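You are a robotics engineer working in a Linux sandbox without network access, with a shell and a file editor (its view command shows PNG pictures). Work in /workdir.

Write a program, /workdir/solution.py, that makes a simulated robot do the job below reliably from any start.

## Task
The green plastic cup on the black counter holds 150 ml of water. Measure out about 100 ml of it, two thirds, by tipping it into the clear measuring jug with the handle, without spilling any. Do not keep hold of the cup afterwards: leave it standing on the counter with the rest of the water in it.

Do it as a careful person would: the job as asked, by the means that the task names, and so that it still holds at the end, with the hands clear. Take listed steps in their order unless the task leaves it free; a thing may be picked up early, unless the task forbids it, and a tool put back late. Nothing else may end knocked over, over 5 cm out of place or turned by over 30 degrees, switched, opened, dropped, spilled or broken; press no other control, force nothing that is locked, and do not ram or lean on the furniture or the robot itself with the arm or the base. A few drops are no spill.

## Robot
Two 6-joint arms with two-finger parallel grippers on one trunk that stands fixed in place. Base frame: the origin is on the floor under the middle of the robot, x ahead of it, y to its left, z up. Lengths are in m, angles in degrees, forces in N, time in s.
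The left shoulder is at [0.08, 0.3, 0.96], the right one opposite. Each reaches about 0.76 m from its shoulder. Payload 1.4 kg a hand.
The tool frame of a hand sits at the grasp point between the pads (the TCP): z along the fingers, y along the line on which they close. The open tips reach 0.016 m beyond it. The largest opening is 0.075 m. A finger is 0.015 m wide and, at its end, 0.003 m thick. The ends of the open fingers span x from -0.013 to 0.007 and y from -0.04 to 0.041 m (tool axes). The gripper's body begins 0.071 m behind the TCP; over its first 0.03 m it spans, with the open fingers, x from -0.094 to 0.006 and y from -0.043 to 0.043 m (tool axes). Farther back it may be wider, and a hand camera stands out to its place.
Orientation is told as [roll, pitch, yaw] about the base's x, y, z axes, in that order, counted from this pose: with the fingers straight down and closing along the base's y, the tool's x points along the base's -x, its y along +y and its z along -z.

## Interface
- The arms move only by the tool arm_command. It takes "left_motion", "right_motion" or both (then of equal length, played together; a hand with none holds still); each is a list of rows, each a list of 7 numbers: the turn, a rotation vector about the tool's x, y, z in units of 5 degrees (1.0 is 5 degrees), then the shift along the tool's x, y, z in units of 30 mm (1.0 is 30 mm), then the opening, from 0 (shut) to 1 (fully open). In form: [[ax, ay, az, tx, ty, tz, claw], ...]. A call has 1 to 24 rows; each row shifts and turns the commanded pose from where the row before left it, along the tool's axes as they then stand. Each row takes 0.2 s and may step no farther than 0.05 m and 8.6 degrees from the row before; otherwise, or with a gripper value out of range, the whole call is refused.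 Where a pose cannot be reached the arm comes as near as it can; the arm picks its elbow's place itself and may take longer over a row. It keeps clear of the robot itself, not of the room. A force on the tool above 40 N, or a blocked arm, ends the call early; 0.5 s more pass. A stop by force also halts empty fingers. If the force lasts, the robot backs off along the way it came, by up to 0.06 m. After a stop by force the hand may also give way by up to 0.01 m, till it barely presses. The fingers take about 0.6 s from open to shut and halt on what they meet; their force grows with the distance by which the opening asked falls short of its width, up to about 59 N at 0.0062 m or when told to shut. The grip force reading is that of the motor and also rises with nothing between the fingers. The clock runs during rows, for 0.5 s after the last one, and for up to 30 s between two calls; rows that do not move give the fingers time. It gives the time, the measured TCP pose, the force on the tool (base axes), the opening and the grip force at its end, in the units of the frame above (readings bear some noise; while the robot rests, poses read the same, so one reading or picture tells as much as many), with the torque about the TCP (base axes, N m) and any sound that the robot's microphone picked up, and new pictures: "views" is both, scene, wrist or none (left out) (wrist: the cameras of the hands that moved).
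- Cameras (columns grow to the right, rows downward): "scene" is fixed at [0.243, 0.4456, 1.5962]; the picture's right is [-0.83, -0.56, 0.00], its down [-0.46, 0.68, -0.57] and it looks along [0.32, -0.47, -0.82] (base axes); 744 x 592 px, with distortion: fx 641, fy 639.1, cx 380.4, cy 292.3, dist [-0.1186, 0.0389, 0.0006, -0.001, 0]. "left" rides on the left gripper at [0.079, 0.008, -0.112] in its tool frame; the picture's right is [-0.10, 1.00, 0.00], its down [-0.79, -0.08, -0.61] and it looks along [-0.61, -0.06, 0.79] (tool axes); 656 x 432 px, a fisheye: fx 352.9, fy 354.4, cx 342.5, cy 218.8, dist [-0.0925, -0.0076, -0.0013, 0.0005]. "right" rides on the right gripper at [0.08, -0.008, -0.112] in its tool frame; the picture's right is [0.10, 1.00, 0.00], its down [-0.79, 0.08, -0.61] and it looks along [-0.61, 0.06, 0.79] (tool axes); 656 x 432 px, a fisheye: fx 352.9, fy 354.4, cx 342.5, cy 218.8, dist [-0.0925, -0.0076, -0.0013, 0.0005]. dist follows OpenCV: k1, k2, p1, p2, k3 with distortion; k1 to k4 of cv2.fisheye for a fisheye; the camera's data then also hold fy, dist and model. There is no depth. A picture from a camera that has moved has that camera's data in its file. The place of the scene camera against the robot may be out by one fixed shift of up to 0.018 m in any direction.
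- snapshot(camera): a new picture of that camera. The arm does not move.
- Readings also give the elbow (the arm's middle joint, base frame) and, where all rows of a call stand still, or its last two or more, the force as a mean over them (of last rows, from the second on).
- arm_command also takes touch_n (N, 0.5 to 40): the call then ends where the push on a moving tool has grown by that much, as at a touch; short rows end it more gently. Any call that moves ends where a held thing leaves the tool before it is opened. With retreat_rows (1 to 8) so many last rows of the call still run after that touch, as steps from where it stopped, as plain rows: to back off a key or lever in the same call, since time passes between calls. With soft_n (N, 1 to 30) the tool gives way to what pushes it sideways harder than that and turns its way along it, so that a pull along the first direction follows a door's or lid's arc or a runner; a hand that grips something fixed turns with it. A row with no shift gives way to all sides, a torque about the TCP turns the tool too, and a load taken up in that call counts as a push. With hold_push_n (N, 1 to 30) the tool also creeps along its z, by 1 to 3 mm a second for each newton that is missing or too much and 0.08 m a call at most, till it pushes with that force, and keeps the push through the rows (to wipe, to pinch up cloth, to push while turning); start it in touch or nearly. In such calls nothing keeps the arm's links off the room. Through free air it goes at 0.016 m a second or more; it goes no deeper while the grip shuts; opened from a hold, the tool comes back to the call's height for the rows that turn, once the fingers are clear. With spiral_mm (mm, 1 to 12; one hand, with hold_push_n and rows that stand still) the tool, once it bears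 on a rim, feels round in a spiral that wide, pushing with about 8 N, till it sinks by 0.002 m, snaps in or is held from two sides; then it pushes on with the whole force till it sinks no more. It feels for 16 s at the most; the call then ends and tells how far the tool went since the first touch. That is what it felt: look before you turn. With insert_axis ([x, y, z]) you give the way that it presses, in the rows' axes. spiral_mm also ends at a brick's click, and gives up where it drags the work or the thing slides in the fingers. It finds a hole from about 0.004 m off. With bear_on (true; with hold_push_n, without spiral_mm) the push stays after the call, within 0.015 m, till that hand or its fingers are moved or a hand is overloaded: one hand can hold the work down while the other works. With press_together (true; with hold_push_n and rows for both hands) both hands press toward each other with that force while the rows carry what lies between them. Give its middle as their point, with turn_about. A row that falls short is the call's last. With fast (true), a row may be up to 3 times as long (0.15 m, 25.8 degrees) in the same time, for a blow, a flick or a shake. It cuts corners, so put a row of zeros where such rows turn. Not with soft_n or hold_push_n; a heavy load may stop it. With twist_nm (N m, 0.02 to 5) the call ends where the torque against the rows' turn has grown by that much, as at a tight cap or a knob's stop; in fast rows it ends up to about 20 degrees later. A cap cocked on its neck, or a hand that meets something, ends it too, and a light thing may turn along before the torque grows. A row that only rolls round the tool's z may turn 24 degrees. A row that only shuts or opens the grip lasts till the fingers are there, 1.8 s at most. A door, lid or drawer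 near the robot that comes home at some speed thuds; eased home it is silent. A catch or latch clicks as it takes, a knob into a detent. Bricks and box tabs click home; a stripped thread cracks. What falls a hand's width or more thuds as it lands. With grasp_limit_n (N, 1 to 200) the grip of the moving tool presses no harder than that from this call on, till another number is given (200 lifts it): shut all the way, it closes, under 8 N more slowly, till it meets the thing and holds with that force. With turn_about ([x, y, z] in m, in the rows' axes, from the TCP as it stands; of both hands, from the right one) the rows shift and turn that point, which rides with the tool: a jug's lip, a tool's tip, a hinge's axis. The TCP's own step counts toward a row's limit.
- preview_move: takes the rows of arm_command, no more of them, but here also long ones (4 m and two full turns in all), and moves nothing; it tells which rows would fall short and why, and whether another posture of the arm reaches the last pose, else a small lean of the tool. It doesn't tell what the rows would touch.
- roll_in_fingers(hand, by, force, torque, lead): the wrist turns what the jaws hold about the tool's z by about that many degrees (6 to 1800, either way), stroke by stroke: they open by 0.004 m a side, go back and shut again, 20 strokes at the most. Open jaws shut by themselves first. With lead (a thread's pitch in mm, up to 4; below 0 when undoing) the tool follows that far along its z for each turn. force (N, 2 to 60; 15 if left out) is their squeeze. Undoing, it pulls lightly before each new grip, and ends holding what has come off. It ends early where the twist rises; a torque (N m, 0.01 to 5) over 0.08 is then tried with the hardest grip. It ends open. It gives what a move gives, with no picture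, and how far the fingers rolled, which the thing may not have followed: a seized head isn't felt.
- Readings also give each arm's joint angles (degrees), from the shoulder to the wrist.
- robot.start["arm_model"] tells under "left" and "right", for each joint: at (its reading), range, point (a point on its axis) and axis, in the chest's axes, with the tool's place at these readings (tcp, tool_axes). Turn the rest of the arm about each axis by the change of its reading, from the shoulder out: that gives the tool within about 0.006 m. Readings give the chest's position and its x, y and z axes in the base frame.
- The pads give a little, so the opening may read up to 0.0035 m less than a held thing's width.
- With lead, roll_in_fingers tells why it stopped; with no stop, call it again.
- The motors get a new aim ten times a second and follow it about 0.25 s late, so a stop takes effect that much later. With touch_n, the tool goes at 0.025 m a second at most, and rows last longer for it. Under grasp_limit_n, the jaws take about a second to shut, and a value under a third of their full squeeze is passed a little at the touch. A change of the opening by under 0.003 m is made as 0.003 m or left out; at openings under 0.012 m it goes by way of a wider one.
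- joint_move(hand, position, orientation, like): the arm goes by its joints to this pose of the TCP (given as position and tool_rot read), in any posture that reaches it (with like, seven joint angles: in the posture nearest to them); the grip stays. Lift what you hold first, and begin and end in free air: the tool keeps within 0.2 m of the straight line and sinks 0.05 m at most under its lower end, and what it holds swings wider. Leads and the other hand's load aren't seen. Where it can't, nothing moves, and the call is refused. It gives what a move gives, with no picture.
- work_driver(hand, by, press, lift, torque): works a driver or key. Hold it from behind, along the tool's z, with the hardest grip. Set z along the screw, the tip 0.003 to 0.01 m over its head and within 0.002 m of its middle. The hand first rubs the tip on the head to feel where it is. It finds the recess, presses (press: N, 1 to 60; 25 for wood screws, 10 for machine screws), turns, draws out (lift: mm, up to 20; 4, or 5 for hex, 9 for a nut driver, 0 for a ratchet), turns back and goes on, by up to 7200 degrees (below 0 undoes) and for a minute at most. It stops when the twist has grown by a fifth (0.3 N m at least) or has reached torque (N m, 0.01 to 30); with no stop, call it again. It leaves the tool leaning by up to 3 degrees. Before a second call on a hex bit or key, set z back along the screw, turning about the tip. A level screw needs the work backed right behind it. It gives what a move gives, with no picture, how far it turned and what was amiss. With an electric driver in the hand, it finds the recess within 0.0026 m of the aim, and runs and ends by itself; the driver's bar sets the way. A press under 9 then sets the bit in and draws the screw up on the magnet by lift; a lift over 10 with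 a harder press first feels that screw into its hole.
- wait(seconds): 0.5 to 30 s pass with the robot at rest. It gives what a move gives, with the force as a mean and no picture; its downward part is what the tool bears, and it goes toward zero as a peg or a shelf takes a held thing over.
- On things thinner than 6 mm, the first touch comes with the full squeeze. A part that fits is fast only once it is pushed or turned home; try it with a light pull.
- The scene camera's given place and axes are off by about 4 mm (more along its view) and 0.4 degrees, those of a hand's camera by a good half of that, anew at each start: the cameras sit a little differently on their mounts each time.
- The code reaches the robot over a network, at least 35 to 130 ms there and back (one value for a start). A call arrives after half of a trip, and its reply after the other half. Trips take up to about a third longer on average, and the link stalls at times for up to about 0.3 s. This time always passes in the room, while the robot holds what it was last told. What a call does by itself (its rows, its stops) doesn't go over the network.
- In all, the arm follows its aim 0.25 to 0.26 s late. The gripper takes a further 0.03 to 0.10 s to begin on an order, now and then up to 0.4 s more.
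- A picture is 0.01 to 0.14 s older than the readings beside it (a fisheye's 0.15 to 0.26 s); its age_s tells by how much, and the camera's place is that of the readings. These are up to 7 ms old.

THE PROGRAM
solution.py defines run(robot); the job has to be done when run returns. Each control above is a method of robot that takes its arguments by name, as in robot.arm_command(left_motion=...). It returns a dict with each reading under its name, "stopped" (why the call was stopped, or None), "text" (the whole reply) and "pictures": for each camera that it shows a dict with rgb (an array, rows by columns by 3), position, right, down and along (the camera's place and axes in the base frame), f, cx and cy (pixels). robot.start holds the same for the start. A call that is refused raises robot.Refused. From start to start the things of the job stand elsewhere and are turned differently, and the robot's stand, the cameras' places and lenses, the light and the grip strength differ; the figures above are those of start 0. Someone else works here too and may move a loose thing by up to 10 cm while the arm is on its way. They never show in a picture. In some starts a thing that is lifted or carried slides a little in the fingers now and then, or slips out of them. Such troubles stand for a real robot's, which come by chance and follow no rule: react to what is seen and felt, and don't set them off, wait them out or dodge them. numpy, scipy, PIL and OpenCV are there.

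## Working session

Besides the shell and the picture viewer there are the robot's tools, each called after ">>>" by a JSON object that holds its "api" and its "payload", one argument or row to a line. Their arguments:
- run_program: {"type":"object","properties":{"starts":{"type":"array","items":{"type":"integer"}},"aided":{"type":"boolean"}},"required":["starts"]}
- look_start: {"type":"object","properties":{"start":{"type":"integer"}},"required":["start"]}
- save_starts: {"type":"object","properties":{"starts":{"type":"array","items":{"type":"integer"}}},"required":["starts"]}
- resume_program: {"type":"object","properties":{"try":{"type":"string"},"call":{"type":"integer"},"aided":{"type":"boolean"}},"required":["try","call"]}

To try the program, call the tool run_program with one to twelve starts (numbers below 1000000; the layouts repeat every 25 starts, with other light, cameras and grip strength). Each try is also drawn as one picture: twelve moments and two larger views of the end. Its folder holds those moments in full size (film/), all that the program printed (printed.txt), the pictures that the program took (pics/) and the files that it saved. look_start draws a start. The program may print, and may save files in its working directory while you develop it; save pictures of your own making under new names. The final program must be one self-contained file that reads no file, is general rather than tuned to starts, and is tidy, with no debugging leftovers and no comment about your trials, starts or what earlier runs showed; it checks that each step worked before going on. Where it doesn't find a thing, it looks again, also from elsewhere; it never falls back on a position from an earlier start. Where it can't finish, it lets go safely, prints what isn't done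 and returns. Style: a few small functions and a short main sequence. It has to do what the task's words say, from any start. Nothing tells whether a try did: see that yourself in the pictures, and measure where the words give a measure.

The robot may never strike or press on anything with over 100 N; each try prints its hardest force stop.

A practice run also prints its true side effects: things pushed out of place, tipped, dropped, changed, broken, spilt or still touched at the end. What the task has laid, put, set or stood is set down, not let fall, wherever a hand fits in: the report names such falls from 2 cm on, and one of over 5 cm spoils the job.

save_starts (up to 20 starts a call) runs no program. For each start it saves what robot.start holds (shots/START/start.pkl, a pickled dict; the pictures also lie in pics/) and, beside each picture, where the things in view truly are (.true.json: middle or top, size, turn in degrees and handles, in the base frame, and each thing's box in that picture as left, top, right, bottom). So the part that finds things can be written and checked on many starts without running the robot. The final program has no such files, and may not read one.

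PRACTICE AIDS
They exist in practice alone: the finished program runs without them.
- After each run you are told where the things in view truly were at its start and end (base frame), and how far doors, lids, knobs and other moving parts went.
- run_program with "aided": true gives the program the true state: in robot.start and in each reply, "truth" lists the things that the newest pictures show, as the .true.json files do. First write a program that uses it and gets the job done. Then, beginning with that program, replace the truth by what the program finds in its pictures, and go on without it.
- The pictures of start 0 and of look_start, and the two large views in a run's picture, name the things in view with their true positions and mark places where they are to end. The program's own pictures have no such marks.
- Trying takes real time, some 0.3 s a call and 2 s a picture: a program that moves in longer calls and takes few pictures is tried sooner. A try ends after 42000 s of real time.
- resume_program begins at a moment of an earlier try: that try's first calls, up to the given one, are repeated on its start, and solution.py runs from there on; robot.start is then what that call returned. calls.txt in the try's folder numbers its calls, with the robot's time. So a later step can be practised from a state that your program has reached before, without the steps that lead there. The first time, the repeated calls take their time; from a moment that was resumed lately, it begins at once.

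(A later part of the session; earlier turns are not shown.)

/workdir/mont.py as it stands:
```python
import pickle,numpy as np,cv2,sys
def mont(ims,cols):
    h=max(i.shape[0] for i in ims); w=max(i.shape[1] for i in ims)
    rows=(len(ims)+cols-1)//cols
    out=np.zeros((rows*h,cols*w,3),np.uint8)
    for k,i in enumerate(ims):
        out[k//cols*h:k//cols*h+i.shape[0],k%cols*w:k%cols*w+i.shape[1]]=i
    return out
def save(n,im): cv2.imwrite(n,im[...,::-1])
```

View /workdir/v/m0.png

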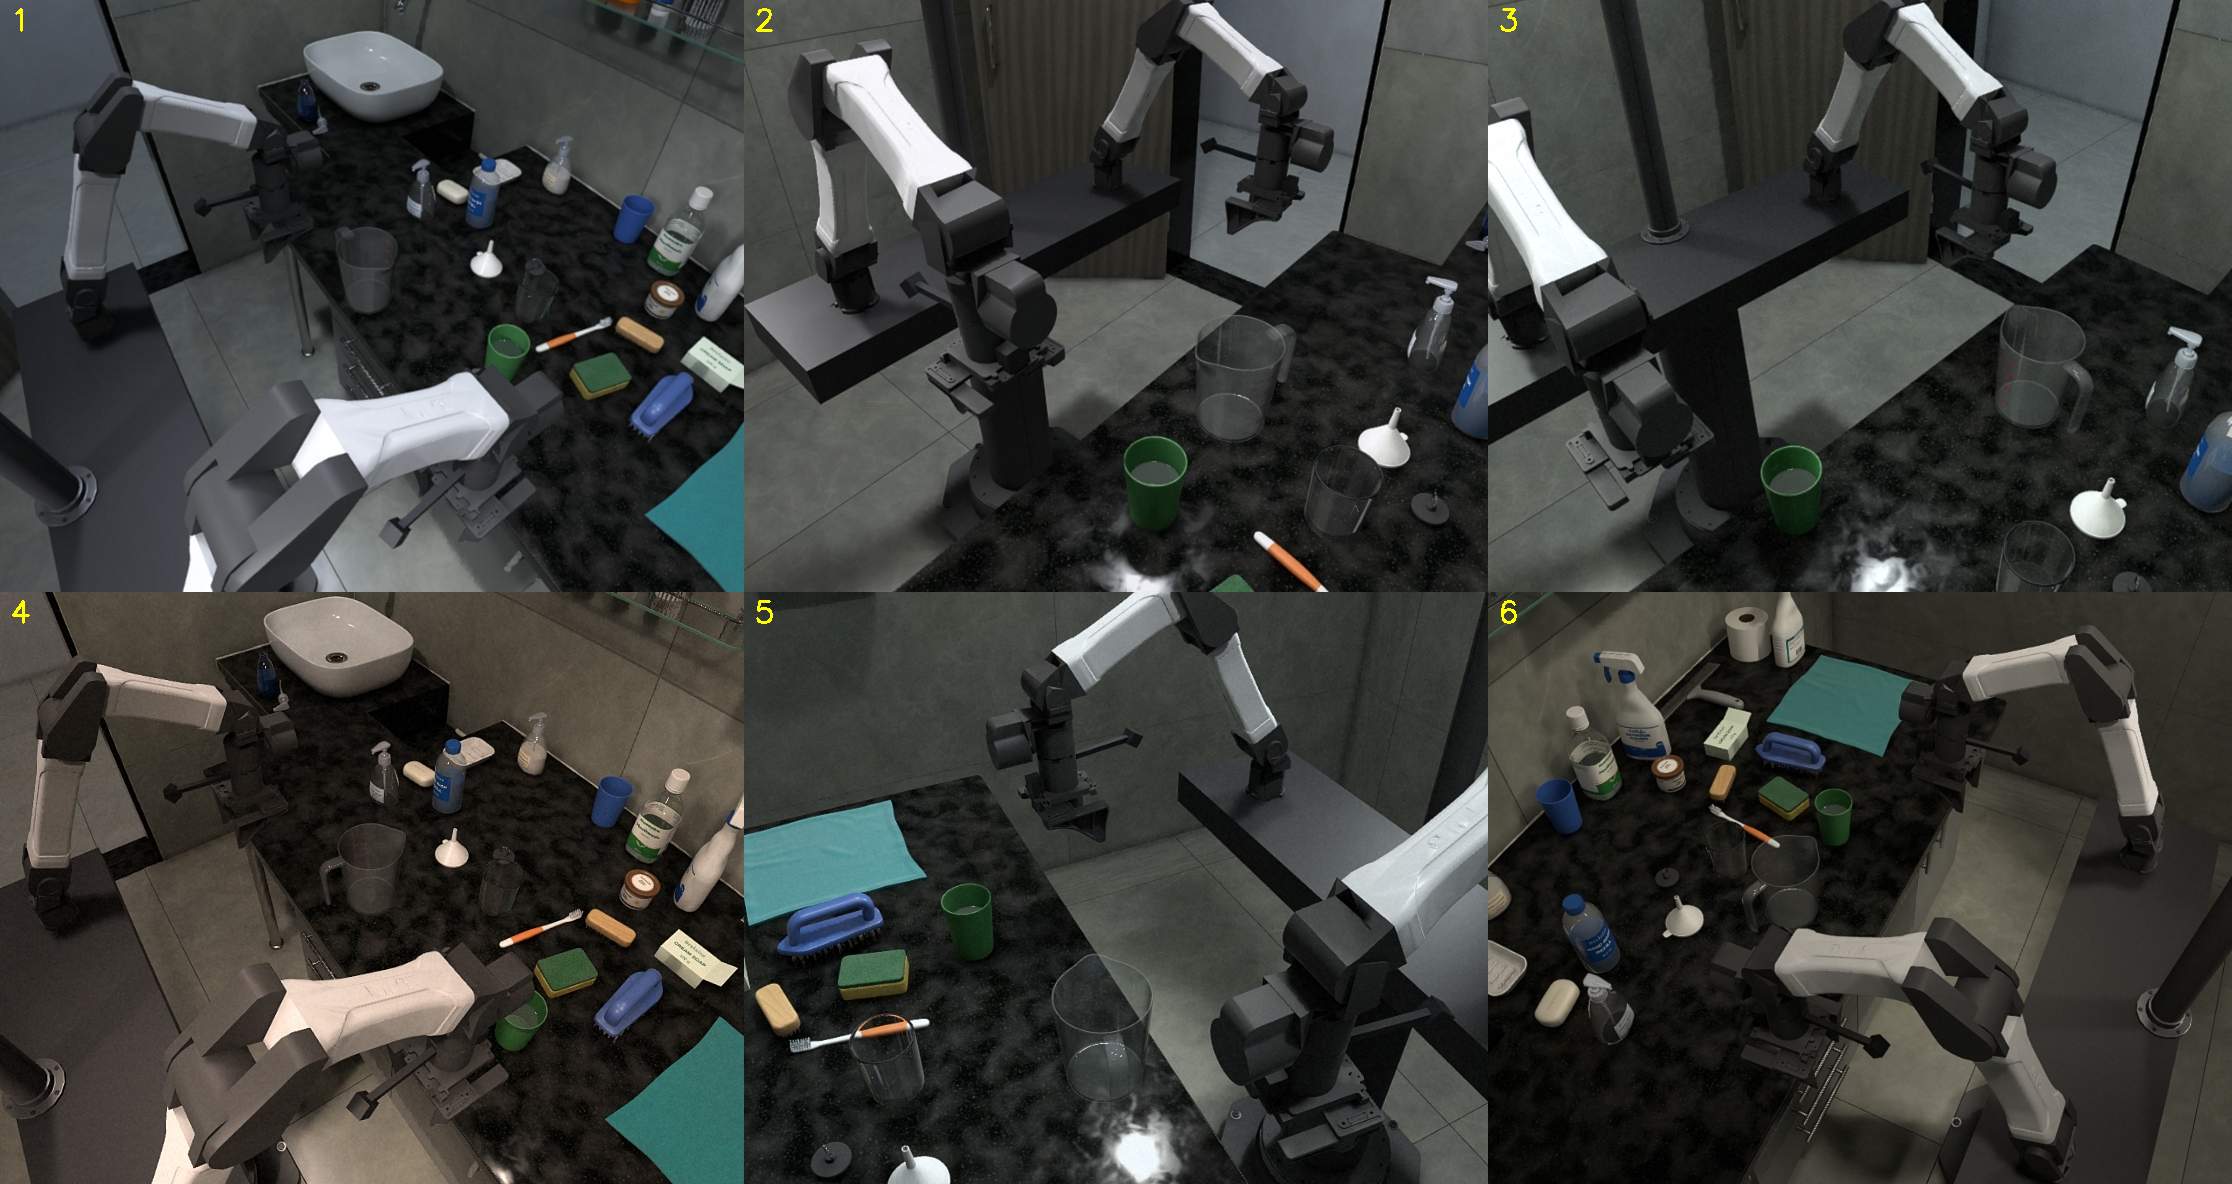

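View /workdir/v/m6.png

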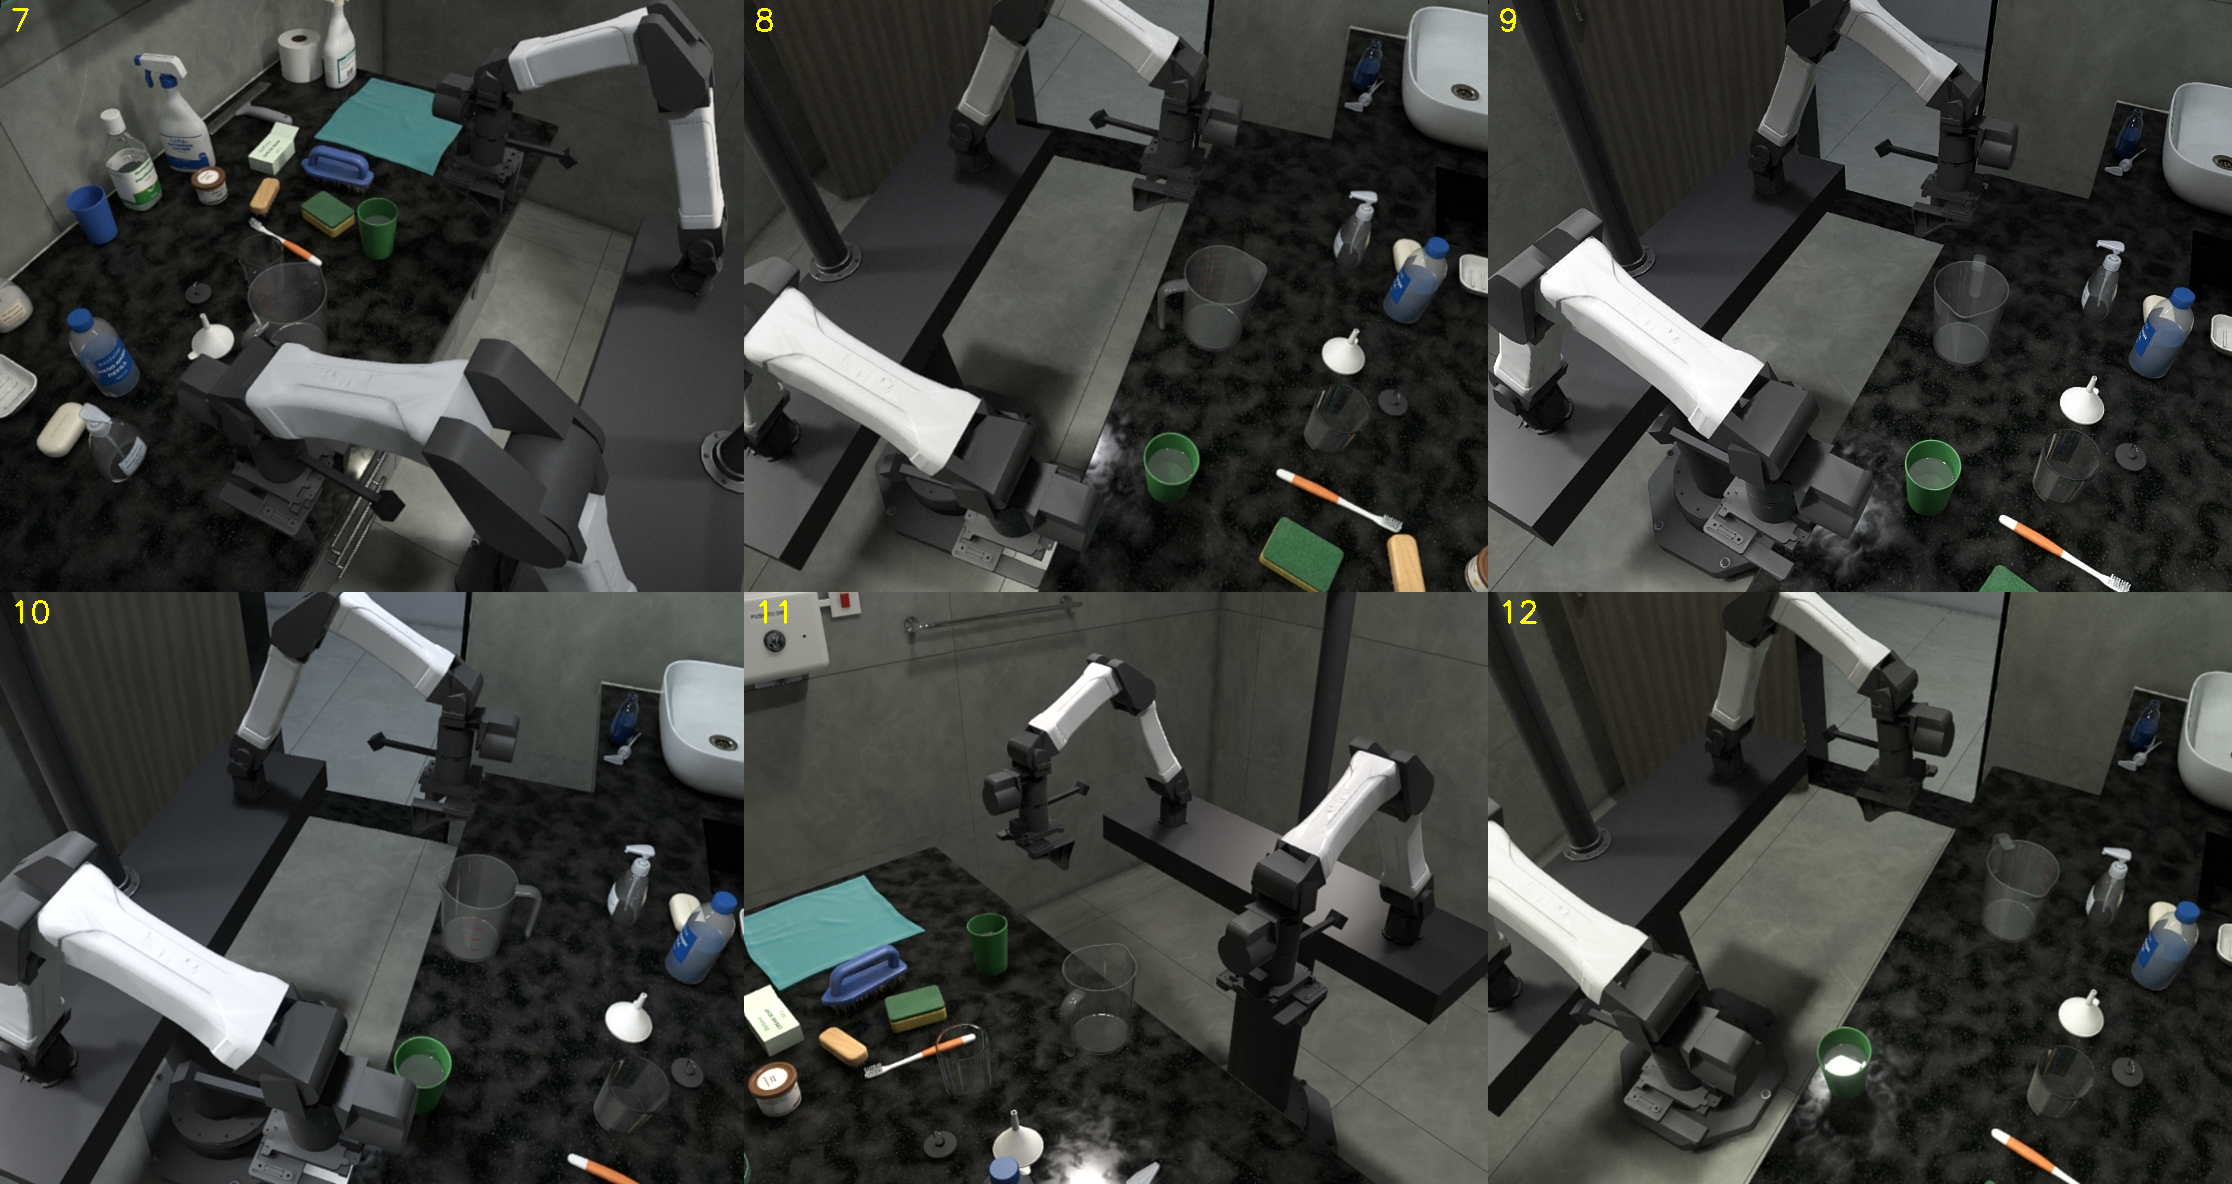

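```bash
cd /workdir && cat > exp_lib.py <<'E'
import numpy as np, pickle, cv2
from scipy.spatial.transform import Rotation as Rot
DOWN=np.diag([-1.,1.,-1.])
def rot_of(rpy): return Rot.from_euler('xyz',rpy,degrees=True).as_matrix()@DOWN
def rpy_of(R): return Rot.from_matrix(R@DOWN).as_euler('xyz',degrees=True)
def turn(axis,deg): return Rot.from_rotvec(np.radians(deg)*np.asarray(axis,float)).as_matrix()
def facing(yaw,pitch):
    "fingers pointing to azimuth yaw, pitch degrees below level"
    return turn([0,0,1],yaw)@turn([0,1,0],pitch-90)@DOWN
class Hand:
    def __init__(s,robot,side,log):
        s.robot,s.side,s.log=robot,side,log
        s.last=robot.start
        s.p,s.R=s.read(); s.claw=1.0
    def read(s):
        return np.array(s.last[s.side+'_position']),rot_of(s.last[s.side+'_tool_rot'])
    def rows(s,poses,step=0.03,ang=6):
        rows=[]
        for p,R in poses:
            rv=Rot.from_matrix(s.R.T@R).as_rotvec()
            n=max(1,int(np.ceil(max(np.linalg.norm(p-s.p)/step,np.degrees(np.linalg.norm(rv))/ang))))
            d=(p-s.p)/n
            for i in range(n):
                rows.append([*(np.degrees(rv)/n/5),*(s.R.T@d/0.03),s.claw])
                s.R=s.R@Rot.from_rotvec(rv/n).as_matrix()
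            s.p=np.array(p,float)
        return [[float(x) for x in r] for r in rows]
    def go(s,poses,step=0.03,ang=6,views=None,tag='',**kw):
        rows=s.rows(poses,step,ang)
        for i in range(0,len(rows),24):
            k=dict(kw)
            if views and i+24>=len(rows): k['views']=views
            s.last=s.robot.arm_command(**{s.side+'_motion':rows[i:i+24]},**k)
            if s.last['stopped']: print('STOP',s.last['stopped'])
        s.report(tag)
        return s.last
    def report(s,tag):
        p,R=s.read(); L=s.last
        print(tag,s.side,'t',L['time'],'p',p,'err mm',np.round((p-s.p)*1000,1),'rot err',np.round(Rot.from_matrix(R@s.R.T).as_rotvec(degrees=True),1),'q',L[s.side+'_joint angles'],'w',L[s.side+'_width'],L[s.side+'_grasp_force'],'F',L[s.side+'_wrist_force'])
        s.log.append((tag,L))
def truth(r,name):
    t=r.get('truth') or []
    if isinstance(t,dict): t=t.get('things',[])
    for th in t:
        if th['name']==name: return th
E
cat > exp1.py <<'E'
def run(robot):
    log=[]
    print(robot.start['truth'])
    cup=truth(robot.start,'plastic cup'); jug=truth(robot.start,'measuring jug')
    c=np.array(cup['centre'])
    h=Hand(robot,'right',log)
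    yaw=np.degrees(np.arctan2(c[1]+0.3,c[0]-0.06))
    f=np.array([np.cos(np.radians(yaw)),np.sin(np.radians(yaw)),0])
    R=facing(yaw,30)
    up=np.array([0,0,1.])
    r=h.go([(c-0.16*f+0.12*up,R)],views='both',tag='high')
    print(r['text']); print(r.keys())
    for i in range(2): h.go([(h.p,h.R)],tag='still')
    h.go([(c-0.12*f+0.03*up,R)],views='both',tag='pre')
    h.go([(c-0.07*f+0.0*up,R)],views='both',tag='pre2')
    print(truth(h.last,'plastic cup'))
    l=Hand(robot,'left',log)
    j=np.array(jug['centre'])
    yl=np.degrees(np.arctan2(j[1]-0.3,j[0]-0.06))
    fl=np.array([np.cos(np.radians(yl)),np.sin(np.radians(yl)),0])
    l.go([(l.p+0.12*up,facing(yl,60)),(j-0.13*fl+0.2*up,facing(yl,60))],views='both',tag='look')
    l.go([(j-0.13*fl+0.2*up,facing(yl,85))],views='both',tag='look2')
    pickle.dump(log,open('log.pkl','wb'))
E
cat exp_lib.py exp1.py > solution.py
```

```text
(no output)
```

>>> {"api": "run_program", "payload": {
  "starts": [2],
  "aided": true
}}

```text
start 2: the program ran to its end; ended at 12 s after 7 calls; force stops 0; side effects: none; picture: runs/003_start2/film.png
truly, at the start (base frame, m): plastic cup middle [0.61, -0.227, 0.794], turned -16.0 degrees; measuring jug middle [0.599, -0.01, 0.816], turned 71.0 degrees; spare pump head middle [0.772, 0.299, 0.895], slid to -0.0 (shut 0.0, open 0.011); spare pump middle [0.78, 0.3, 0.813], turned -82.0 degrees; clear spare bottle middle [0.78, 0.3, 0.805], turned -82.0 degrees; sponge middle [0.78, -0.29, 0.76]; top vanity unit drawer middle [0.708, 0.115, 0.632], slid to 0.0 (shut 0.0, open 0.415); toothbrush middle [0.82, -0.19, 0.752], turned -10.0 degrees; scrubbing brush middle [0.827, -0.4, 0.786], turned 5.0 degrees
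truly, at the end (base frame, m): plastic cup middle [0.61, -0.227, 0.794], turned -16.0 degrees; measuring jug middle [0.599, -0.01, 0.816], turned 71.0 degrees; sponge middle [0.78, -0.29, 0.76]; toothbrush middle [0.82, -0.19, 0.752], turned -10.0 degrees; tumbler middle [0.79, -0.09, 0.79], turned -90.0 degrees; scrubbing brush middle [0.827, -0.4, 0.786], turned 5.0 degrees; funnel middle [0.8, 0.07, 0.783], turned 70.0 degrees; spare pump head middle [0.772, 0.299, 0.895], slid to -0.0 (shut 0.0, open 0.011); nail brush middle [0.92, -0.27, 0.761], turned -75.0 degrees; spare pump middle [0.78, 0.3, 0.813], turned -82.0 degrees; left cleaning cupboard door middle [0.534, -0.301, 0.399], turned to 0.0 degrees (shut 0.0, open 108.0); rubber basin plug middle [0.885, -0.005, 0.763], turned -70.0 degrees; top vanity unit drawer middle [0.708, 0.115, 0.632], slid to 0.0 (shut 0.0, open 0.415); blue refill cap middle [0.89, 0.2, 0.91], turned -98.0 degrees; clear spare bottle middle [0.78, 0.3, 0.805], turned -82.0 degrees
truly, parts that move: spare pump head slides from 0 (shut) to 11 (open) mm: -0 at the start, -0 to -0 on the way, -0 at the end; top vanity unit drawer slides from 0 (shut) to 415 (open) mm: 0 at the start, 0 to 0 on the way, 0 at the end; left cleaning cupboard door turns from 0 (shut) to 108 (open) degrees: 0 at the start, 0 to 0 on the way, 0 at the end
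27] err mm [ 1.  -1.4 -1.3] rot err [-0.2  0.5 -0.2] q [7.4, -2.4, 0.0, 142.9, -20.0, 90.0, -0.1] w 0.0749 0.1 F [6.8, -1.0, 0.2]
time: 2.8
left_position: [0.3987, 0.2979, 0.8857]
left_tool_rot: [-0.4, -0.4, -0.5]
left_wrist_force: [0.1, 0.4, -0.2]
left_wrist_torque: [0.0, 0.01, 0.0]
left_width: 0.0749
left_grasp_force: 0.1
left_joint angles: [0.2, 26.7, 0.0, 93.1, 59.8, 89.6, -0.3]
left_elbow: [0.1981, 0.3001, 1.196]
right_position: [0.4524, -0.2495, 0.9127]
right_tool_rot: [-0.2, -59.5, 7.5]
right_wrist_force: [6.8, -1.0, 0.2]
right_wrist_torque: [-0.07, 0.15, 0.07]
right_width: 0.0749
right_grasp_force: 0.1
right_joint angles: [7.4, -2.4, 0.0, 142.9, -20.0, 90.0, -0.1]
right_elbow: [0.0691, -0.2989, 1.224]
right joints allow a turn about the tool's z of: [120.0, -120.0]
chest position: [0.0001, 0.0002, 0.9599]
chest axes: [[1.0, 0.0, 0.0], [0.0, 1.0, 0.0], [0.0, 0.0, 1.0]]
dict_keys(['stopped', 'text', 'time', 'left_position', 'left_tool_rot', 'left_wrist_force', 'left_wrist_torque', 'left_width', 'left_grasp_force', 'left_joint angles', 'left_elbow', 'right_position', 'right_tool_rot', 'right_wrist_force', 'right_wrist_torque', 'right_width', 'right_grasp_force', 'right_joint angles', 'right_elbow', "right joints allow a turn about the tool's z of", 'chest position', 'chest axes', 'truth', 'pictures'])
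still right t 3.7 p [ 0.4523 -0.2488  0.9125] err mm [ 0.9 -0.7 -1.5] rot err [-0.2  0.5 -0. ] q [7.5, -2.4, 0.0, 142.9, -20.0, 90.1, -0.1] w 0.0749 0.1 F [3.1, -1.0, -0.5]
still right t 4.5 p [ 0.4523 -0.2488  0.9125] err mm [ 0.9 -0.7 -1.5] rot err [-0.2  0.5 -0. ] q [7.5, -2.4, 0.0, 142.9, -20.0, 90.1, -0.1] w 0.0749 0.1 F [2.8, -0.1, 0.5]
pre right t 6.0 p [ 0.488  -0.2438  0.8225] err mm [-3.  -1.  -1.5] rot err [-0.2  0.5 -0.1] q [7.5, 23.2, 0.0, 141.4, -44.0, 90.1, -0.1] w 0.0749 0.0 F [-3.9, -1.3, 2.4]
pre2 right t 7.0 p [ 0.5372 -0.2375  0.7932] err mm [-3.4 -1.3 -0.8] rot err [-0.2  0.4 -0.1] q [7.5, 35.9, 0.0, 129.1, -44.7, 90.0, -0.1] w 0.0749 0.0 F [-5.0, -0.1, 4.6]
{'name': 'plastic cup', 'centre': [0.61, -0.227, 0.794], 'size': [0.074, 0.072, 0.1], 'yaw': -16.0, 'tilt': 0, 'foot_top_z': [0.744, 0.844]}
look left t 10.9 p [0.4848 0.0548 1.0184] err mm [-1.5 -0.   2.4] rot err [-0.4 -0.6 -0.3] q [30.0, 32.5, 0.0, 56.3, 60.4, 89.8, -0.2] w 0.0749 0.1 F [-7.2, 5.3, -3.8]
look2 left t 12.3 p [0.5057 0.0442 1.0334] err mm [ 19.4 -10.6  17.4] rot err [-12.  -20.9   0. ] q [29.8, 50.6, 0.0, 20.3, 80.1, 89.9, -0.1] w 0.0749 0.0 F [-7.6, 3.3, -3.4]
```

```bash
cd /workdir && ls runs/003_start2 runs/003_start2/pics && cat runs/003_start2/calls.txt | cut -c1-200 && python3 -c "
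from mont import *
L=pickle.load(open('runs/003_start2/log.pkl','rb'))
ims=[]
for t,r in L:
    for c,p in r['pictures'].items():
        if c!='scene': ims.append(p['rgb'])
ims.append(L[-1][1]['pictures']['scene']['rgb'][80:512,40:696])
save('v/a.png',mont(ims,3))
"
```

```text
runs/003_start2:
calls.txt
film
film.png
log.pkl
pics
printed.txt
solution.py

runs/003_start2/pics:
000_left.json
000_left.png
000_right.json
000_right.png
000_scene.json
000_scene.png
001_right.json
001_right.png
001_scene.json
001_scene.png
004_right.json
004_right.png
004_scene.json
004_scene.png
005_right.json
005_right.png
005_scene.json
005_scene.png
006_left.json
006_left.png
006_scene.json
006_scene.png
007_left.json
007_left.png
007_scene.json
007_scene.png
1 2.8 s arm_command
2 3.7 s arm_command
3 4.5 s arm_command
4 6.0 s arm_command
5 7.0 s arm_command
6 10.9 s arm_command
7 12.3 s arm_command
```

View /workdir/v/a.png

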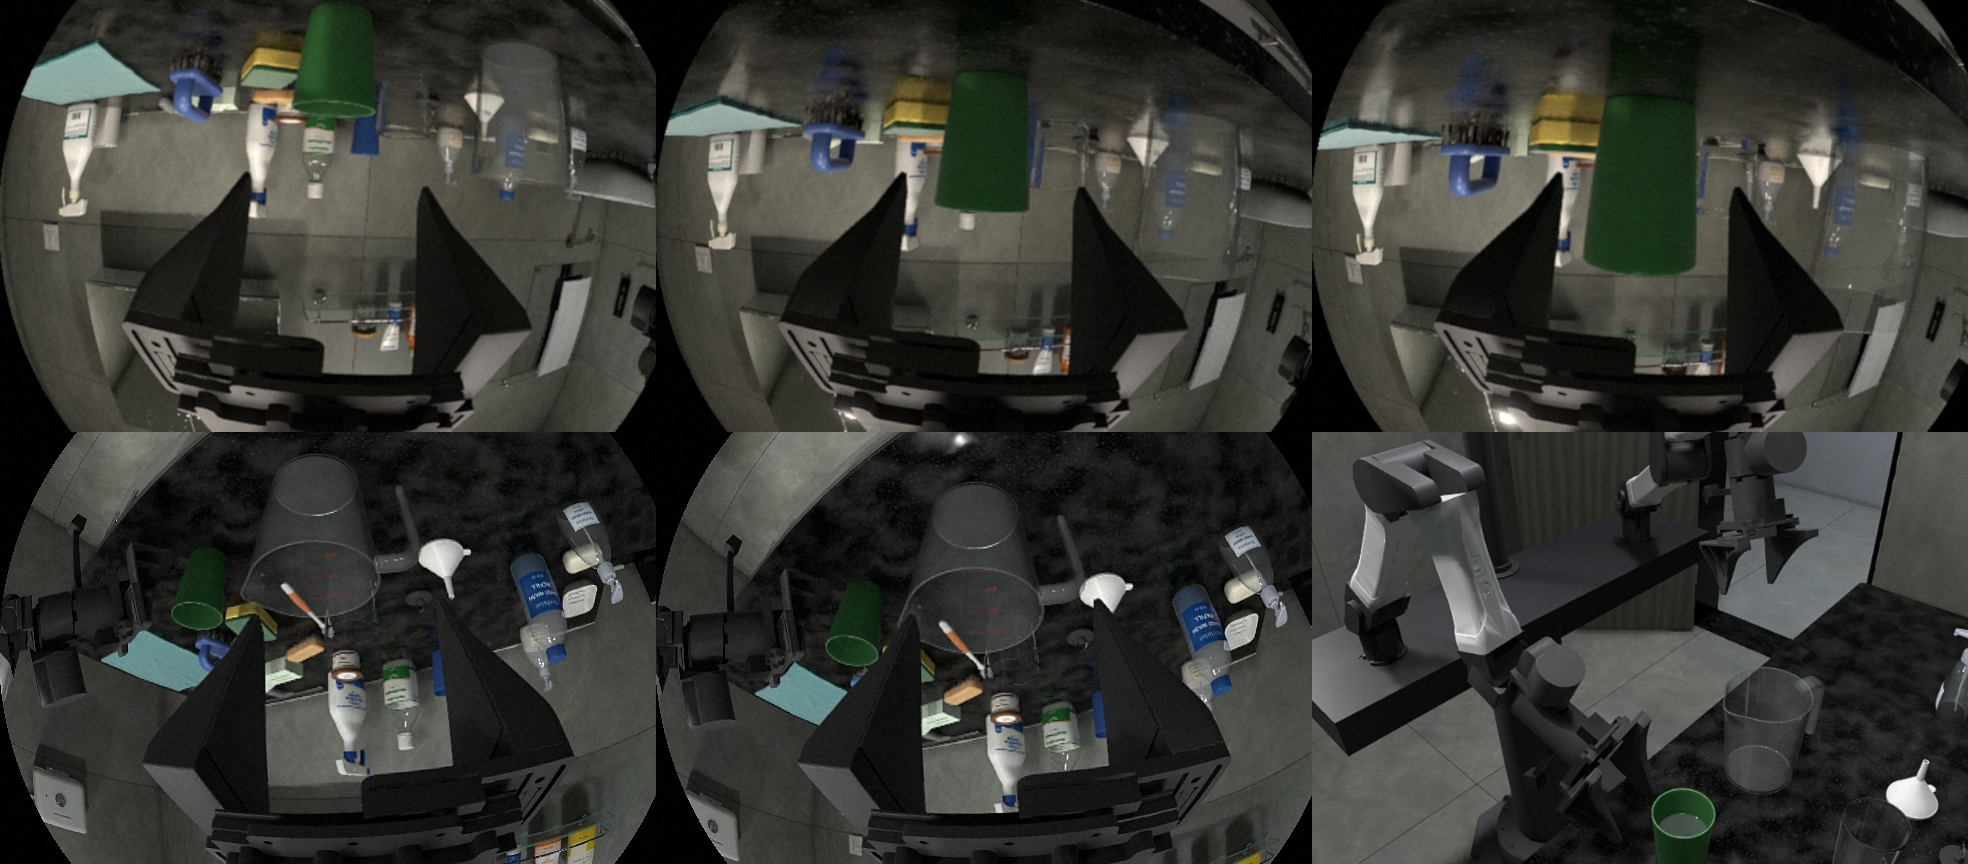

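```bash
cd /workdir && python3 -c "
from mont import *
L=pickle.load(open('runs/003_start2/log.pkl','rb'))
d=dict(L)
def z(im,x0,y0,x1,y1,s,g=1.6): return np.clip(cv2.resize(im[y0:y1,x0:x1],None,fx=s,fy=s,interpolation=cv2.INTER_CUBIC)*float(g),0,255).astype(np.uint8)
a=z(d['pre2']['pictures']['right']['rgb'],240,70,420,290,3,2)
b=z(d['look']['pictures']['left']['rgb'],220,5,440,225,3,2)
c=z(d['look']['pictures']['scene']['rgb'],400,410,510,542,5,1.6)
save('v/a.png',np.hstack([a,b,c]))
print(d['look']['pictures']['left'].keys())
"
```

```text
dict_keys(['position', 'right', 'down', 'along', 'f', 'cx', 'cy', 'fy', 'dist', 'model', 'age_s', 'rgb'])
```

View /workdir/v/a.png

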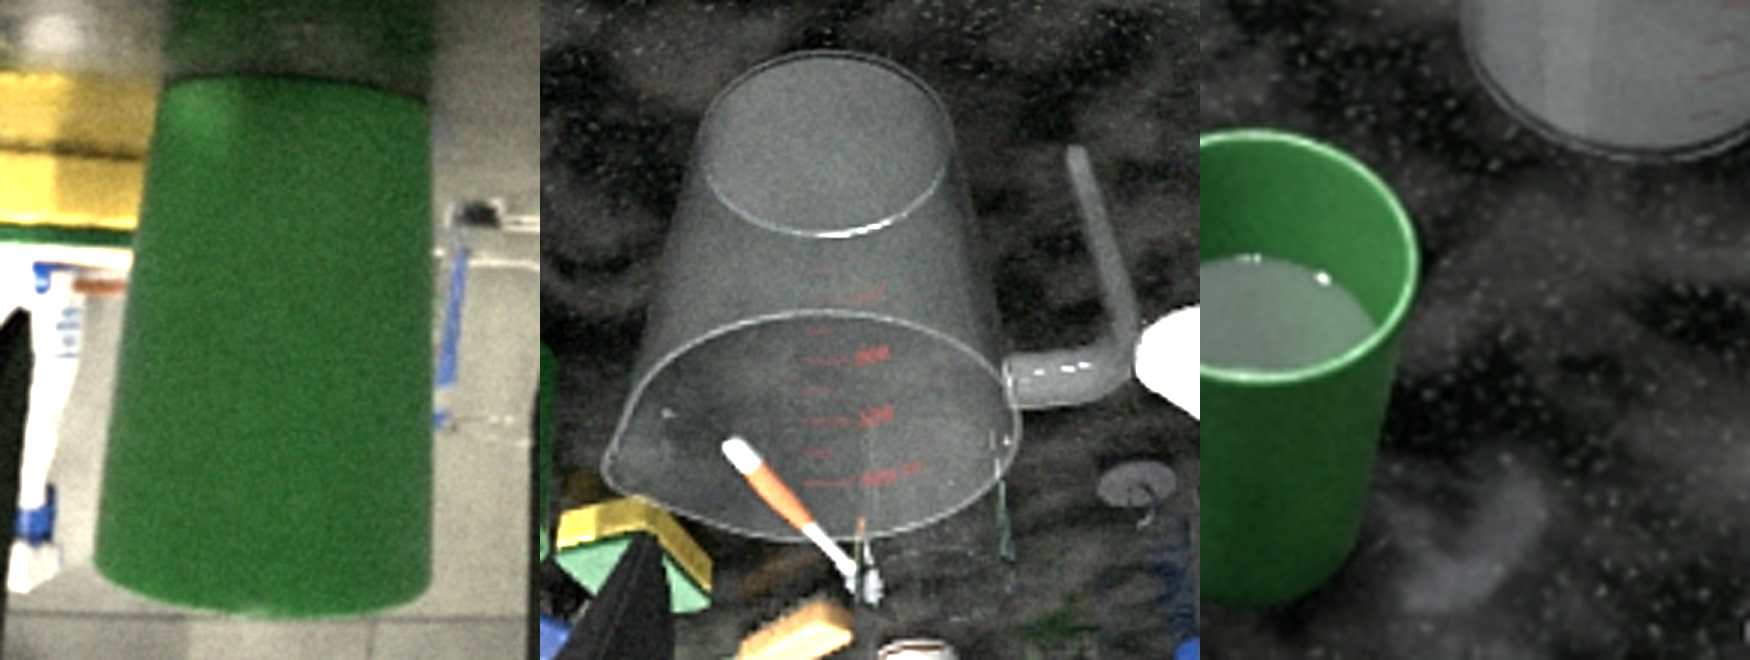

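```bash
cd /workdir && cat > vis.py <<'E'
import numpy as np, cv2, pickle, json
from scipy.ndimage import map_coordinates, gaussian_filter, gaussian_filter1d
from scipy.optimize import least_squares
from scipy.spatial.transform import Rotation as Rot
UP=np.array([0,0,1.])
def unit(v): return v/np.linalg.norm(v,axis=-1,keepdims=True)
class View:
    def __init__(s,p):
        s.rgb=p['rgb'].astype(np.float32); s.eye=np.array(p['position'],float)
        s.axes=Rot.from_matrix(np.array([p['right'],p['down'],p['along']])).as_matrix()
        s.f=np.array([p['f'],p.get('fy',p['f'])]); s.c=np.array([p['cx'],p['cy']]); s.k=np.array(p['dist'],float); s.fish=p['model']=='fisheye'
        r,g,b=np.moveaxis(s.rgb,2,0)
        s.green=g-np.maximum(r,b); s.grey=s.rgb.mean(2)
    def project(s,P):
        q=(np.asarray(P)-s.eye)@s.axes.T; k=s.k
        if s.fish:
            r=np.hypot(q[...,0],q[...,1])+1e-9; t=np.minimum(np.arctan2(r,q[...,2]),1.5); t2=t*t
            d=q[...,:2]*(t*(1+t2*(k[0]+t2*(k[1]+t2*(k[2]+t2*k[3]))))/r)[...,None]
        else:
            z=np.maximum(q[...,2],1e-3); x,y=q[...,0]/z,q[...,1]/z; r2=np.minimum(x*x+y*y,1.5)
            g=1+r2*(k[0]+r2*(k[1]+r2*k[4]))
            d=np.stack([x*g+2*k[2]*x*y+k[3]*(r2+2*x*x),y*g+k[2]*(r2+2*y*y)+2*k[3]*x*y],-1)
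        return d*s.f+s.c
    def sample(s,im,uv):
        return map_coordinates(im,[uv[...,1],uv[...,0]],order=1,cval=np.nan)
def across(axis):
    a=unit(np.cross(axis,[1,0.01,0.02]) if abs(axis[0])<0.9 else np.cross(axis,[0,1,0.])); return a,np.cross(axis,a)
def outline(view,foot,axis,r0,r1,h,n=24):
    "silhouette of a cone frustum; ordered 3d points and part labels"
    e=view.eye-foot; along=e@axis; a=e-along*axis; d=np.linalg.norm(a); a/=d; b=np.cross(axis,a)
    phi=np.arccos(np.clip((r0+(r1-r0)/h*along)/d,-1,1))
    def pt(t,ang): 
        t=np.broadcast_to(t,np.shape(ang)) if np.ndim(ang) else t
        ang=np.broadcast_to(ang,np.shape(t))
        return foot+(h*t)[:,None]*axis+(r0+(r1-r0)*t)[:,None]*(np.cos(ang)[:,None]*a+np.sin(ang)[:,None]*b)
    s=(np.arange(n)+.5)/n
    near=phi*(1-2*s); far=phi+(2*np.pi-2*phi)*s
    parts=[pt(s,phi), pt(1.,far if along>h else near), pt(1-s,-phi), pt(0.,near[::-1] if along>0 else far[::-1])]
    return np.array(parts)
def normals(uv):
    t=unit(np.gradient(uv,axis=-2)); n=np.stack([t[...,1],-t[...,0]],-1)
    c=uv.reshape(-1,2).mean(0)
    return n*np.sign(((uv-c)*n).sum())
def edges(view,im,uv,n,reach):
    s=np.arange(-reach-3,reach+3.01,0.5)
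    prof=view.sample(im,uv[:,None]+s[None,:,None]*n[:,None])
    g=-gaussian_filter1d(np.nan_to_num(prof),2,axis=1,order=1)*2
    g[np.isnan(prof).any(1)]=0
    g=g[:,5:-5]; s=s[5:-5]
    k=np.argmax(g[:,1:-1],1)+1; i=np.arange(len(k))
    l,m,r=g[i,k-1],g[i,k],g[i,k+1]
    off=s[k]+0.5*np.clip(0.5*(l-r)/np.minimum(l-2*m+r,-1e-6),-1,1)
    return uv+off[:,None]*n,m
E
cat > t1.py <<'E'
from vis import *; from mont import *
L=pickle.load(open('runs/003_start2/log.pkl','rb')); d=dict(L)
ims=[]
for tag,cam in [('high','right'),('pre','right'),('pre2','right'),('look','left'),('look2','left'),('look','scene')]:
    v=View(d[tag]['pictures'][cam]); im=gaussian_filter(v.green,0.7)
    x=np.array([0.61,-0.227,0.744,0,0,0.028,0.036])
    def model(x,n=24): return v.project(outline(v,x[:3],unit(np.array([x[3],x[4],1])),x[5],x[6],0.1,n))
    for reach in (25,20,12,6,3,3,2):
        uv=model(x); n=normals(uv).reshape(-1,2); uv=uv.reshape(-1,2)
        e,m=edges(v,im,uv,n,reach); w=(m>1.5)*1.
        x0=np.array([0.61,-0.227,0.744,0,0,0.028,0.036])
        sg=np.array([.02,.02,.02,.1,.1,.002 if reach<5 else .0001,.002 if reach<5 else .0001])
        x=least_squares(lambda x:np.r_[w*((model(x).reshape(-1,2)-e)*n).sum(1),(x-x0)/sg*.5],x,loss='soft_l1' if reach>5 else 'cauchy',f_scale=max(.5,reach/6),x_scale=sg).x
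    res=w*((model(x).reshape(-1,2)-e)*n).sum(1)
    print(tag,cam,np.round((x[:3]-x0[:3])*1000,1),np.round(np.degrees(x[3:5]),1),np.round(x[5:]*1000,2),'med',np.median(abs(res)).round(2),w.sum())
    uv=model(x).reshape(-1,2); c=uv.mean(0).astype(int); S=3
    big=cv2.resize(np.clip(v.rgb*2,0,255).astype(np.uint8),None,fx=S,fy=S,interpolation=cv2.INTER_CUBIC)
    for p in uv: cv2.circle(big,tuple(np.round((p+.5)*S-.5).astype(int)),1,(255,0,0),-1)
    y0=max(0,c[1]*S-300); x0=max(0,c[0]*S-190)
    ims.append(big[y0:y0+600,x0:x0+380])
save('v/a.png',mont(ims[:4],4))
E
python3 t1.py
```

```text
high right [15.4 -7.3 -1.6] [-1.2  0.9] [29.23 36.88] med 0.16 83.0
pre right [12.  -6.1 -9.4] [2.1 1.2] [28.71 37.  ] med 0.23 96.0
pre2 right [11.8 -2.8 -8.3] [1.4 1.1] [28.54 36.73] med 0.25 96.0
look left [-15.9 -23.2  18.4] [-2.1  0.8] [28.52 36.93] med 0.16 96.0
look2 left [ -8.2   1.2 119.9] [-49.5  84.6] [30.15 23.81] med 0.05 87.0
look scene [4.8 5.8 1.2] [-0.4 -0. ] [29.16 37.78] med 0.09 96.0
```

View /workdir/v/a.png

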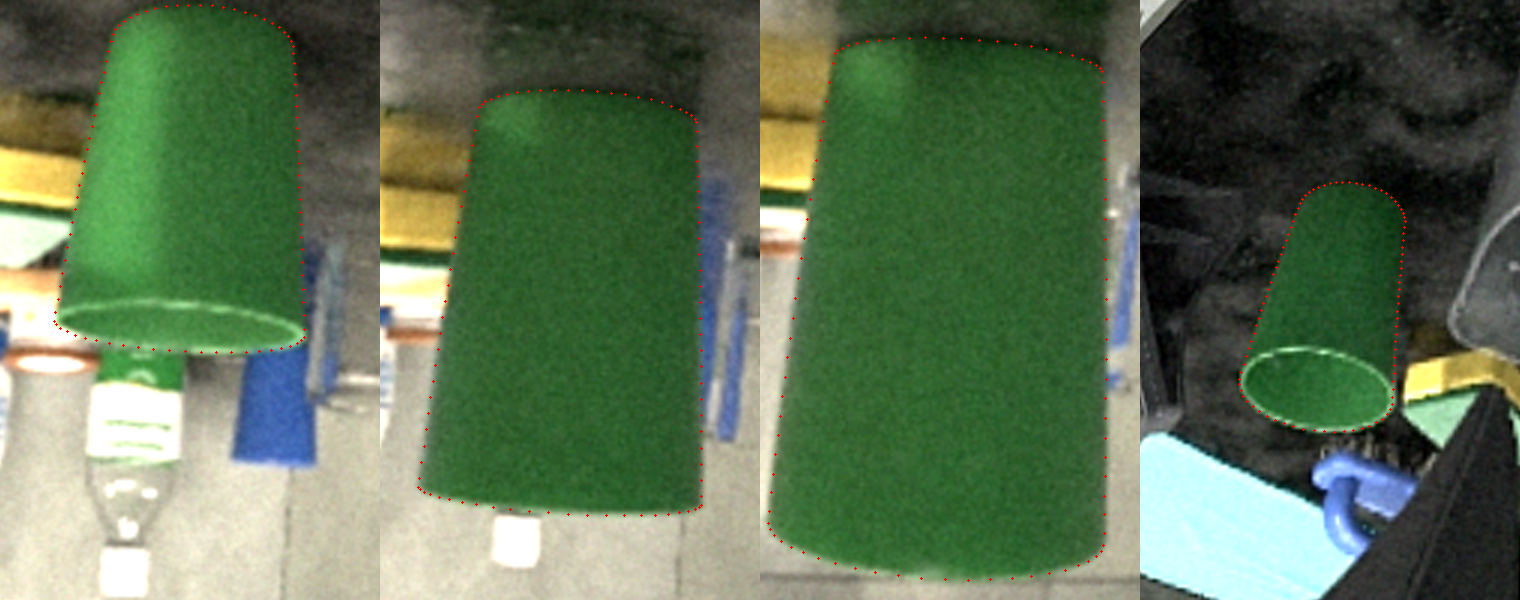

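```bash
cd /workdir && cat > kin.py <<'E'
class Kin:
    def __init__(s,start,side):
        m=start['arm_model'][side]; P=np.array(m['point']); s.sign=1 if side=='right' else -1
        chest=np.array(start['chest position'])
        s.base=chest+[*P[0,:2],P[1,2]]; s.out=np.linalg.norm((P[1]-P[0])[:2])
        s.upper=np.linalg.norm(P[3]-P[1]); s.fore=np.linalg.norm(P[4]-P[3])
        s.crook=m['at'][3]-np.degrees(np.arccos((P[3]-P[1])@(P[4]-P[3])/s.upper/s.fore))
        a5,a6=np.array(m['axis'][5]),np.array(m['axis'][6])
        w=P[6]+a6*np.linalg.lstsq(np.c_[a6,-a5],P[5]-P[6],rcond=None)[0][0]
        s.link=np.linalg.norm(w-P[4]); s.wrist=np.array(m['tool_axes'])@(w-m['tcp'])
        s.range=np.delete(np.array(m['range']),2,0)
    def joints(s,p,R):
        w=p+R@s.wrist-s.base; z=R[:,2]
        q1=np.arctan2(w[1],w[0]); out=np.array([np.cos(q1),np.sin(q1),0]); side=np.cross(UP,out)
        pitch=np.arctan2(z@out,z[2])%(2*np.pi); d=np.sin(pitch)*out+np.cos(pitch)*UP
        v=w-s.link*d-s.out*out; r=np.linalg.norm(v)
        c=(r*r-s.upper**2-s.fore**2)/(2*s.upper*s.fore)
        bend=np.arccos(np.clip(c,-1,1))
        q2=np.arctan2(v@out,v[2])-np.arctan2(s.fore*np.sin(bend),s.upper+s.fore*np.cos(bend))
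        q3=bend+np.radians(s.crook); n=np.cross(side,d)
        q=np.degrees([s.sign*q1,q2,q3,pitch-q2-q3,np.pi/2+s.sign*np.arcsin(z@side),-s.sign*np.arctan2(n@R[:,1],n@R[:,0])])
        return q,s.upper+s.fore-r
E
cat > t2.py <<'E'
from vis import *; from exp_lib import *
exec(open('kin.py').read())
st=pickle.load(open('shots/2/start.pkl','rb'))
def fk(st,side,q):
    m=st['arm_model'][side]; q=np.insert(q,2,0); p=np.array(m['tcp']); R=np.array(m['tool_axes']).T
    for i in range(6,-1,-1):
        if i==2: continue
        T=turn(unit(np.array(m['axis'][i])),q[i]-m['at'][i]); p=m['point'][i]+T@(p-m['point'][i]); R=T@R
    return p+st['chest position'],R
for side in ('left','right'):
    k=Kin(st,side); print(vars(k))
    for q in ([10,30,90,20,60,40],[-20,50,60,-30,130,-80]):
        print(q,k.joints(*fk(st,side,q)))
for t,r in pickle.load(open('runs/003_start2/log.pkl','rb')):
    for side in ('left','right'):
        q,m=Kin(st,side).joints(np.array(r[side+'_position']),rot_of(r[side+'_tool_rot'])); print(t,side,q.round(1),m.round(3),r[side+'_joint angles'])
E
python3 t2.py
```

```text
{'sign': -1, 'base': array([0.0601, 0.3002, 0.9599]), 'out': np.float64(0.020000249998437525), 'upper': np.float64(0.263990814234132), 'fore': np.float64(0.2522225406263286), 'crook': np.float64(13.749813116679348), 'link': np.float64(0.0740027837074057), 'wrist': array([-4.39880898e-02,  5.37424057e-06, -1.66279802e-01]), 'range': array([[-148.,  173.],
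       [ -88.,  118.],
       [   2.,  175.],
       [ -88.,   88.],
       [   2.,  178.],
       [-118.,  118.]])}
[10, 30, 90, 20, 60, 40] (array([  9.99689164,  30.00842907,  89.98060572,  20.0178381 ,
       120.01215131,  40.00375534]), np.float64(0.11000764031825822))
[-20, 50, 60, -30, 130, -80] (array([-20.00079843,  49.9862991 ,  60.01242509, -29.994654  ,
        50.00854147, -79.99134482]), np.float64(0.04147743496542172))
{'sign': 1, 'base': array([ 0.0601, -0.2998,  0.9599]), 'out': np.float64(0.020000249998437525), 'upper': np.float64(0.264037383716776), 'fore': np.float64(0.25229825603836425), 'crook': np.float64(13.753905649390504), 'link': np.float64(0.0740484948432258), 'wrist': array([-4.39427113e-02, -5.70000000e-06, -1.66309345e-01]), 'range': array([[-148.,  173.],
       [ -88.,  118.],
       [   2.,  175.],
       [ -88.,   88.],
       [   2.,  178.],
       [-118.,  118.]])}
[10, 30, 90, 20, 60, 40] (array([ 10.00028293,  29.97485351,  90.02578388,  19.98829458,
       120.00326756,  40.00051597]), np.float64(0.11014826975136882))
[-20, 50, 60, -30, 130, -80] (array([-20.00003284,  50.00243615,  59.99013589, -30.003991  ,
        50.00206472, -80.01024096]), np.float64(0.041440723423443515))
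high left [ 0.2 26.7 93.1 59.8 90.4 -0.3] 0.119 [0.2, 26.7, 0.0, 93.1, 59.8, 89.6, -0.3]
high right [ 7.30e+00 -2.50e+00  1.43e+02 -2.01e+01  8.99e+01 -1.00e-01] 0.295 [7.4, -2.4, 0.0, 142.9, -20.0, 90.0, -0.1]
still left [ 0.2 26.7 93.1 59.8 90.4 -0.3] 0.119 [0.2, 26.7, 0.0, 93.1, 59.8, 89.6, -0.3]
still right [  7.4  -2.4 143.  -20.1  90.1  -0.2] 0.295 [7.5, -2.4, 0.0, 142.9, -20.0, 90.1, -0.1]
still left [ 0.2 26.7 93.1 59.8 90.4 -0.3] 0.119 [0.2, 26.7, 0.0, 93.1, 59.8, 89.6, -0.3]
still right [  7.4  -2.4 143.  -20.1  90.1  -0.2] 0.295 [7.5, -2.4, 0.0, 142.9, -20.0, 90.1, -0.1]
pre left [ 0.2 26.7 93.1 59.8 90.4 -0.3] 0.119 [0.2, 26.7, 0.0, 93.1, 59.8, 89.6, -0.3]
pre right [ 7.500e+00  2.320e+01  1.414e+02 -4.410e+01  8.990e+01 -1.000e-01] 0.288 [7.5, 23.2, 0.0, 141.4, -44.0, 90.1, -0.1]
pre2 left [ 0.2 26.7 93.1 59.8 90.4 -0.3] 0.119 [0.2, 26.7, 0.0, 93.1, 59.8, 89.6, -0.3]
pre2 right [ 7.500e+00  3.590e+01  1.291e+02 -4.460e+01  8.990e+01 -1.000e-01] 0.24 [7.5, 35.9, 0.0, 129.1, -44.7, 90.0, -0.1]
look left [30.  32.5 56.3 60.5 90.1 -0.2] 0.035 [30.0, 32.5, 0.0, 56.3, 60.4, 89.8, -0.2]
look right [ 7.500e+00  3.590e+01  1.292e+02 -4.470e+01  8.990e+01 -1.000e-01] 0.24 [7.5, 35.9, 0.0, 129.1, -44.7, 90.1, -0.1]
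look2 left [29.9 50.4 20.5 80.  90.  -0. ] 0.001 [29.8, 50.6, 0.0, 20.3, 80.1, 89.9, -0.1]
look2 right [ 7.500e+00  3.590e+01  1.291e+02 -4.470e+01  8.990e+01 -1.000e-01] 0.24 [7.5, 35.9, 0.0, 129.1, -44.7, 90.1, -0.1]
```

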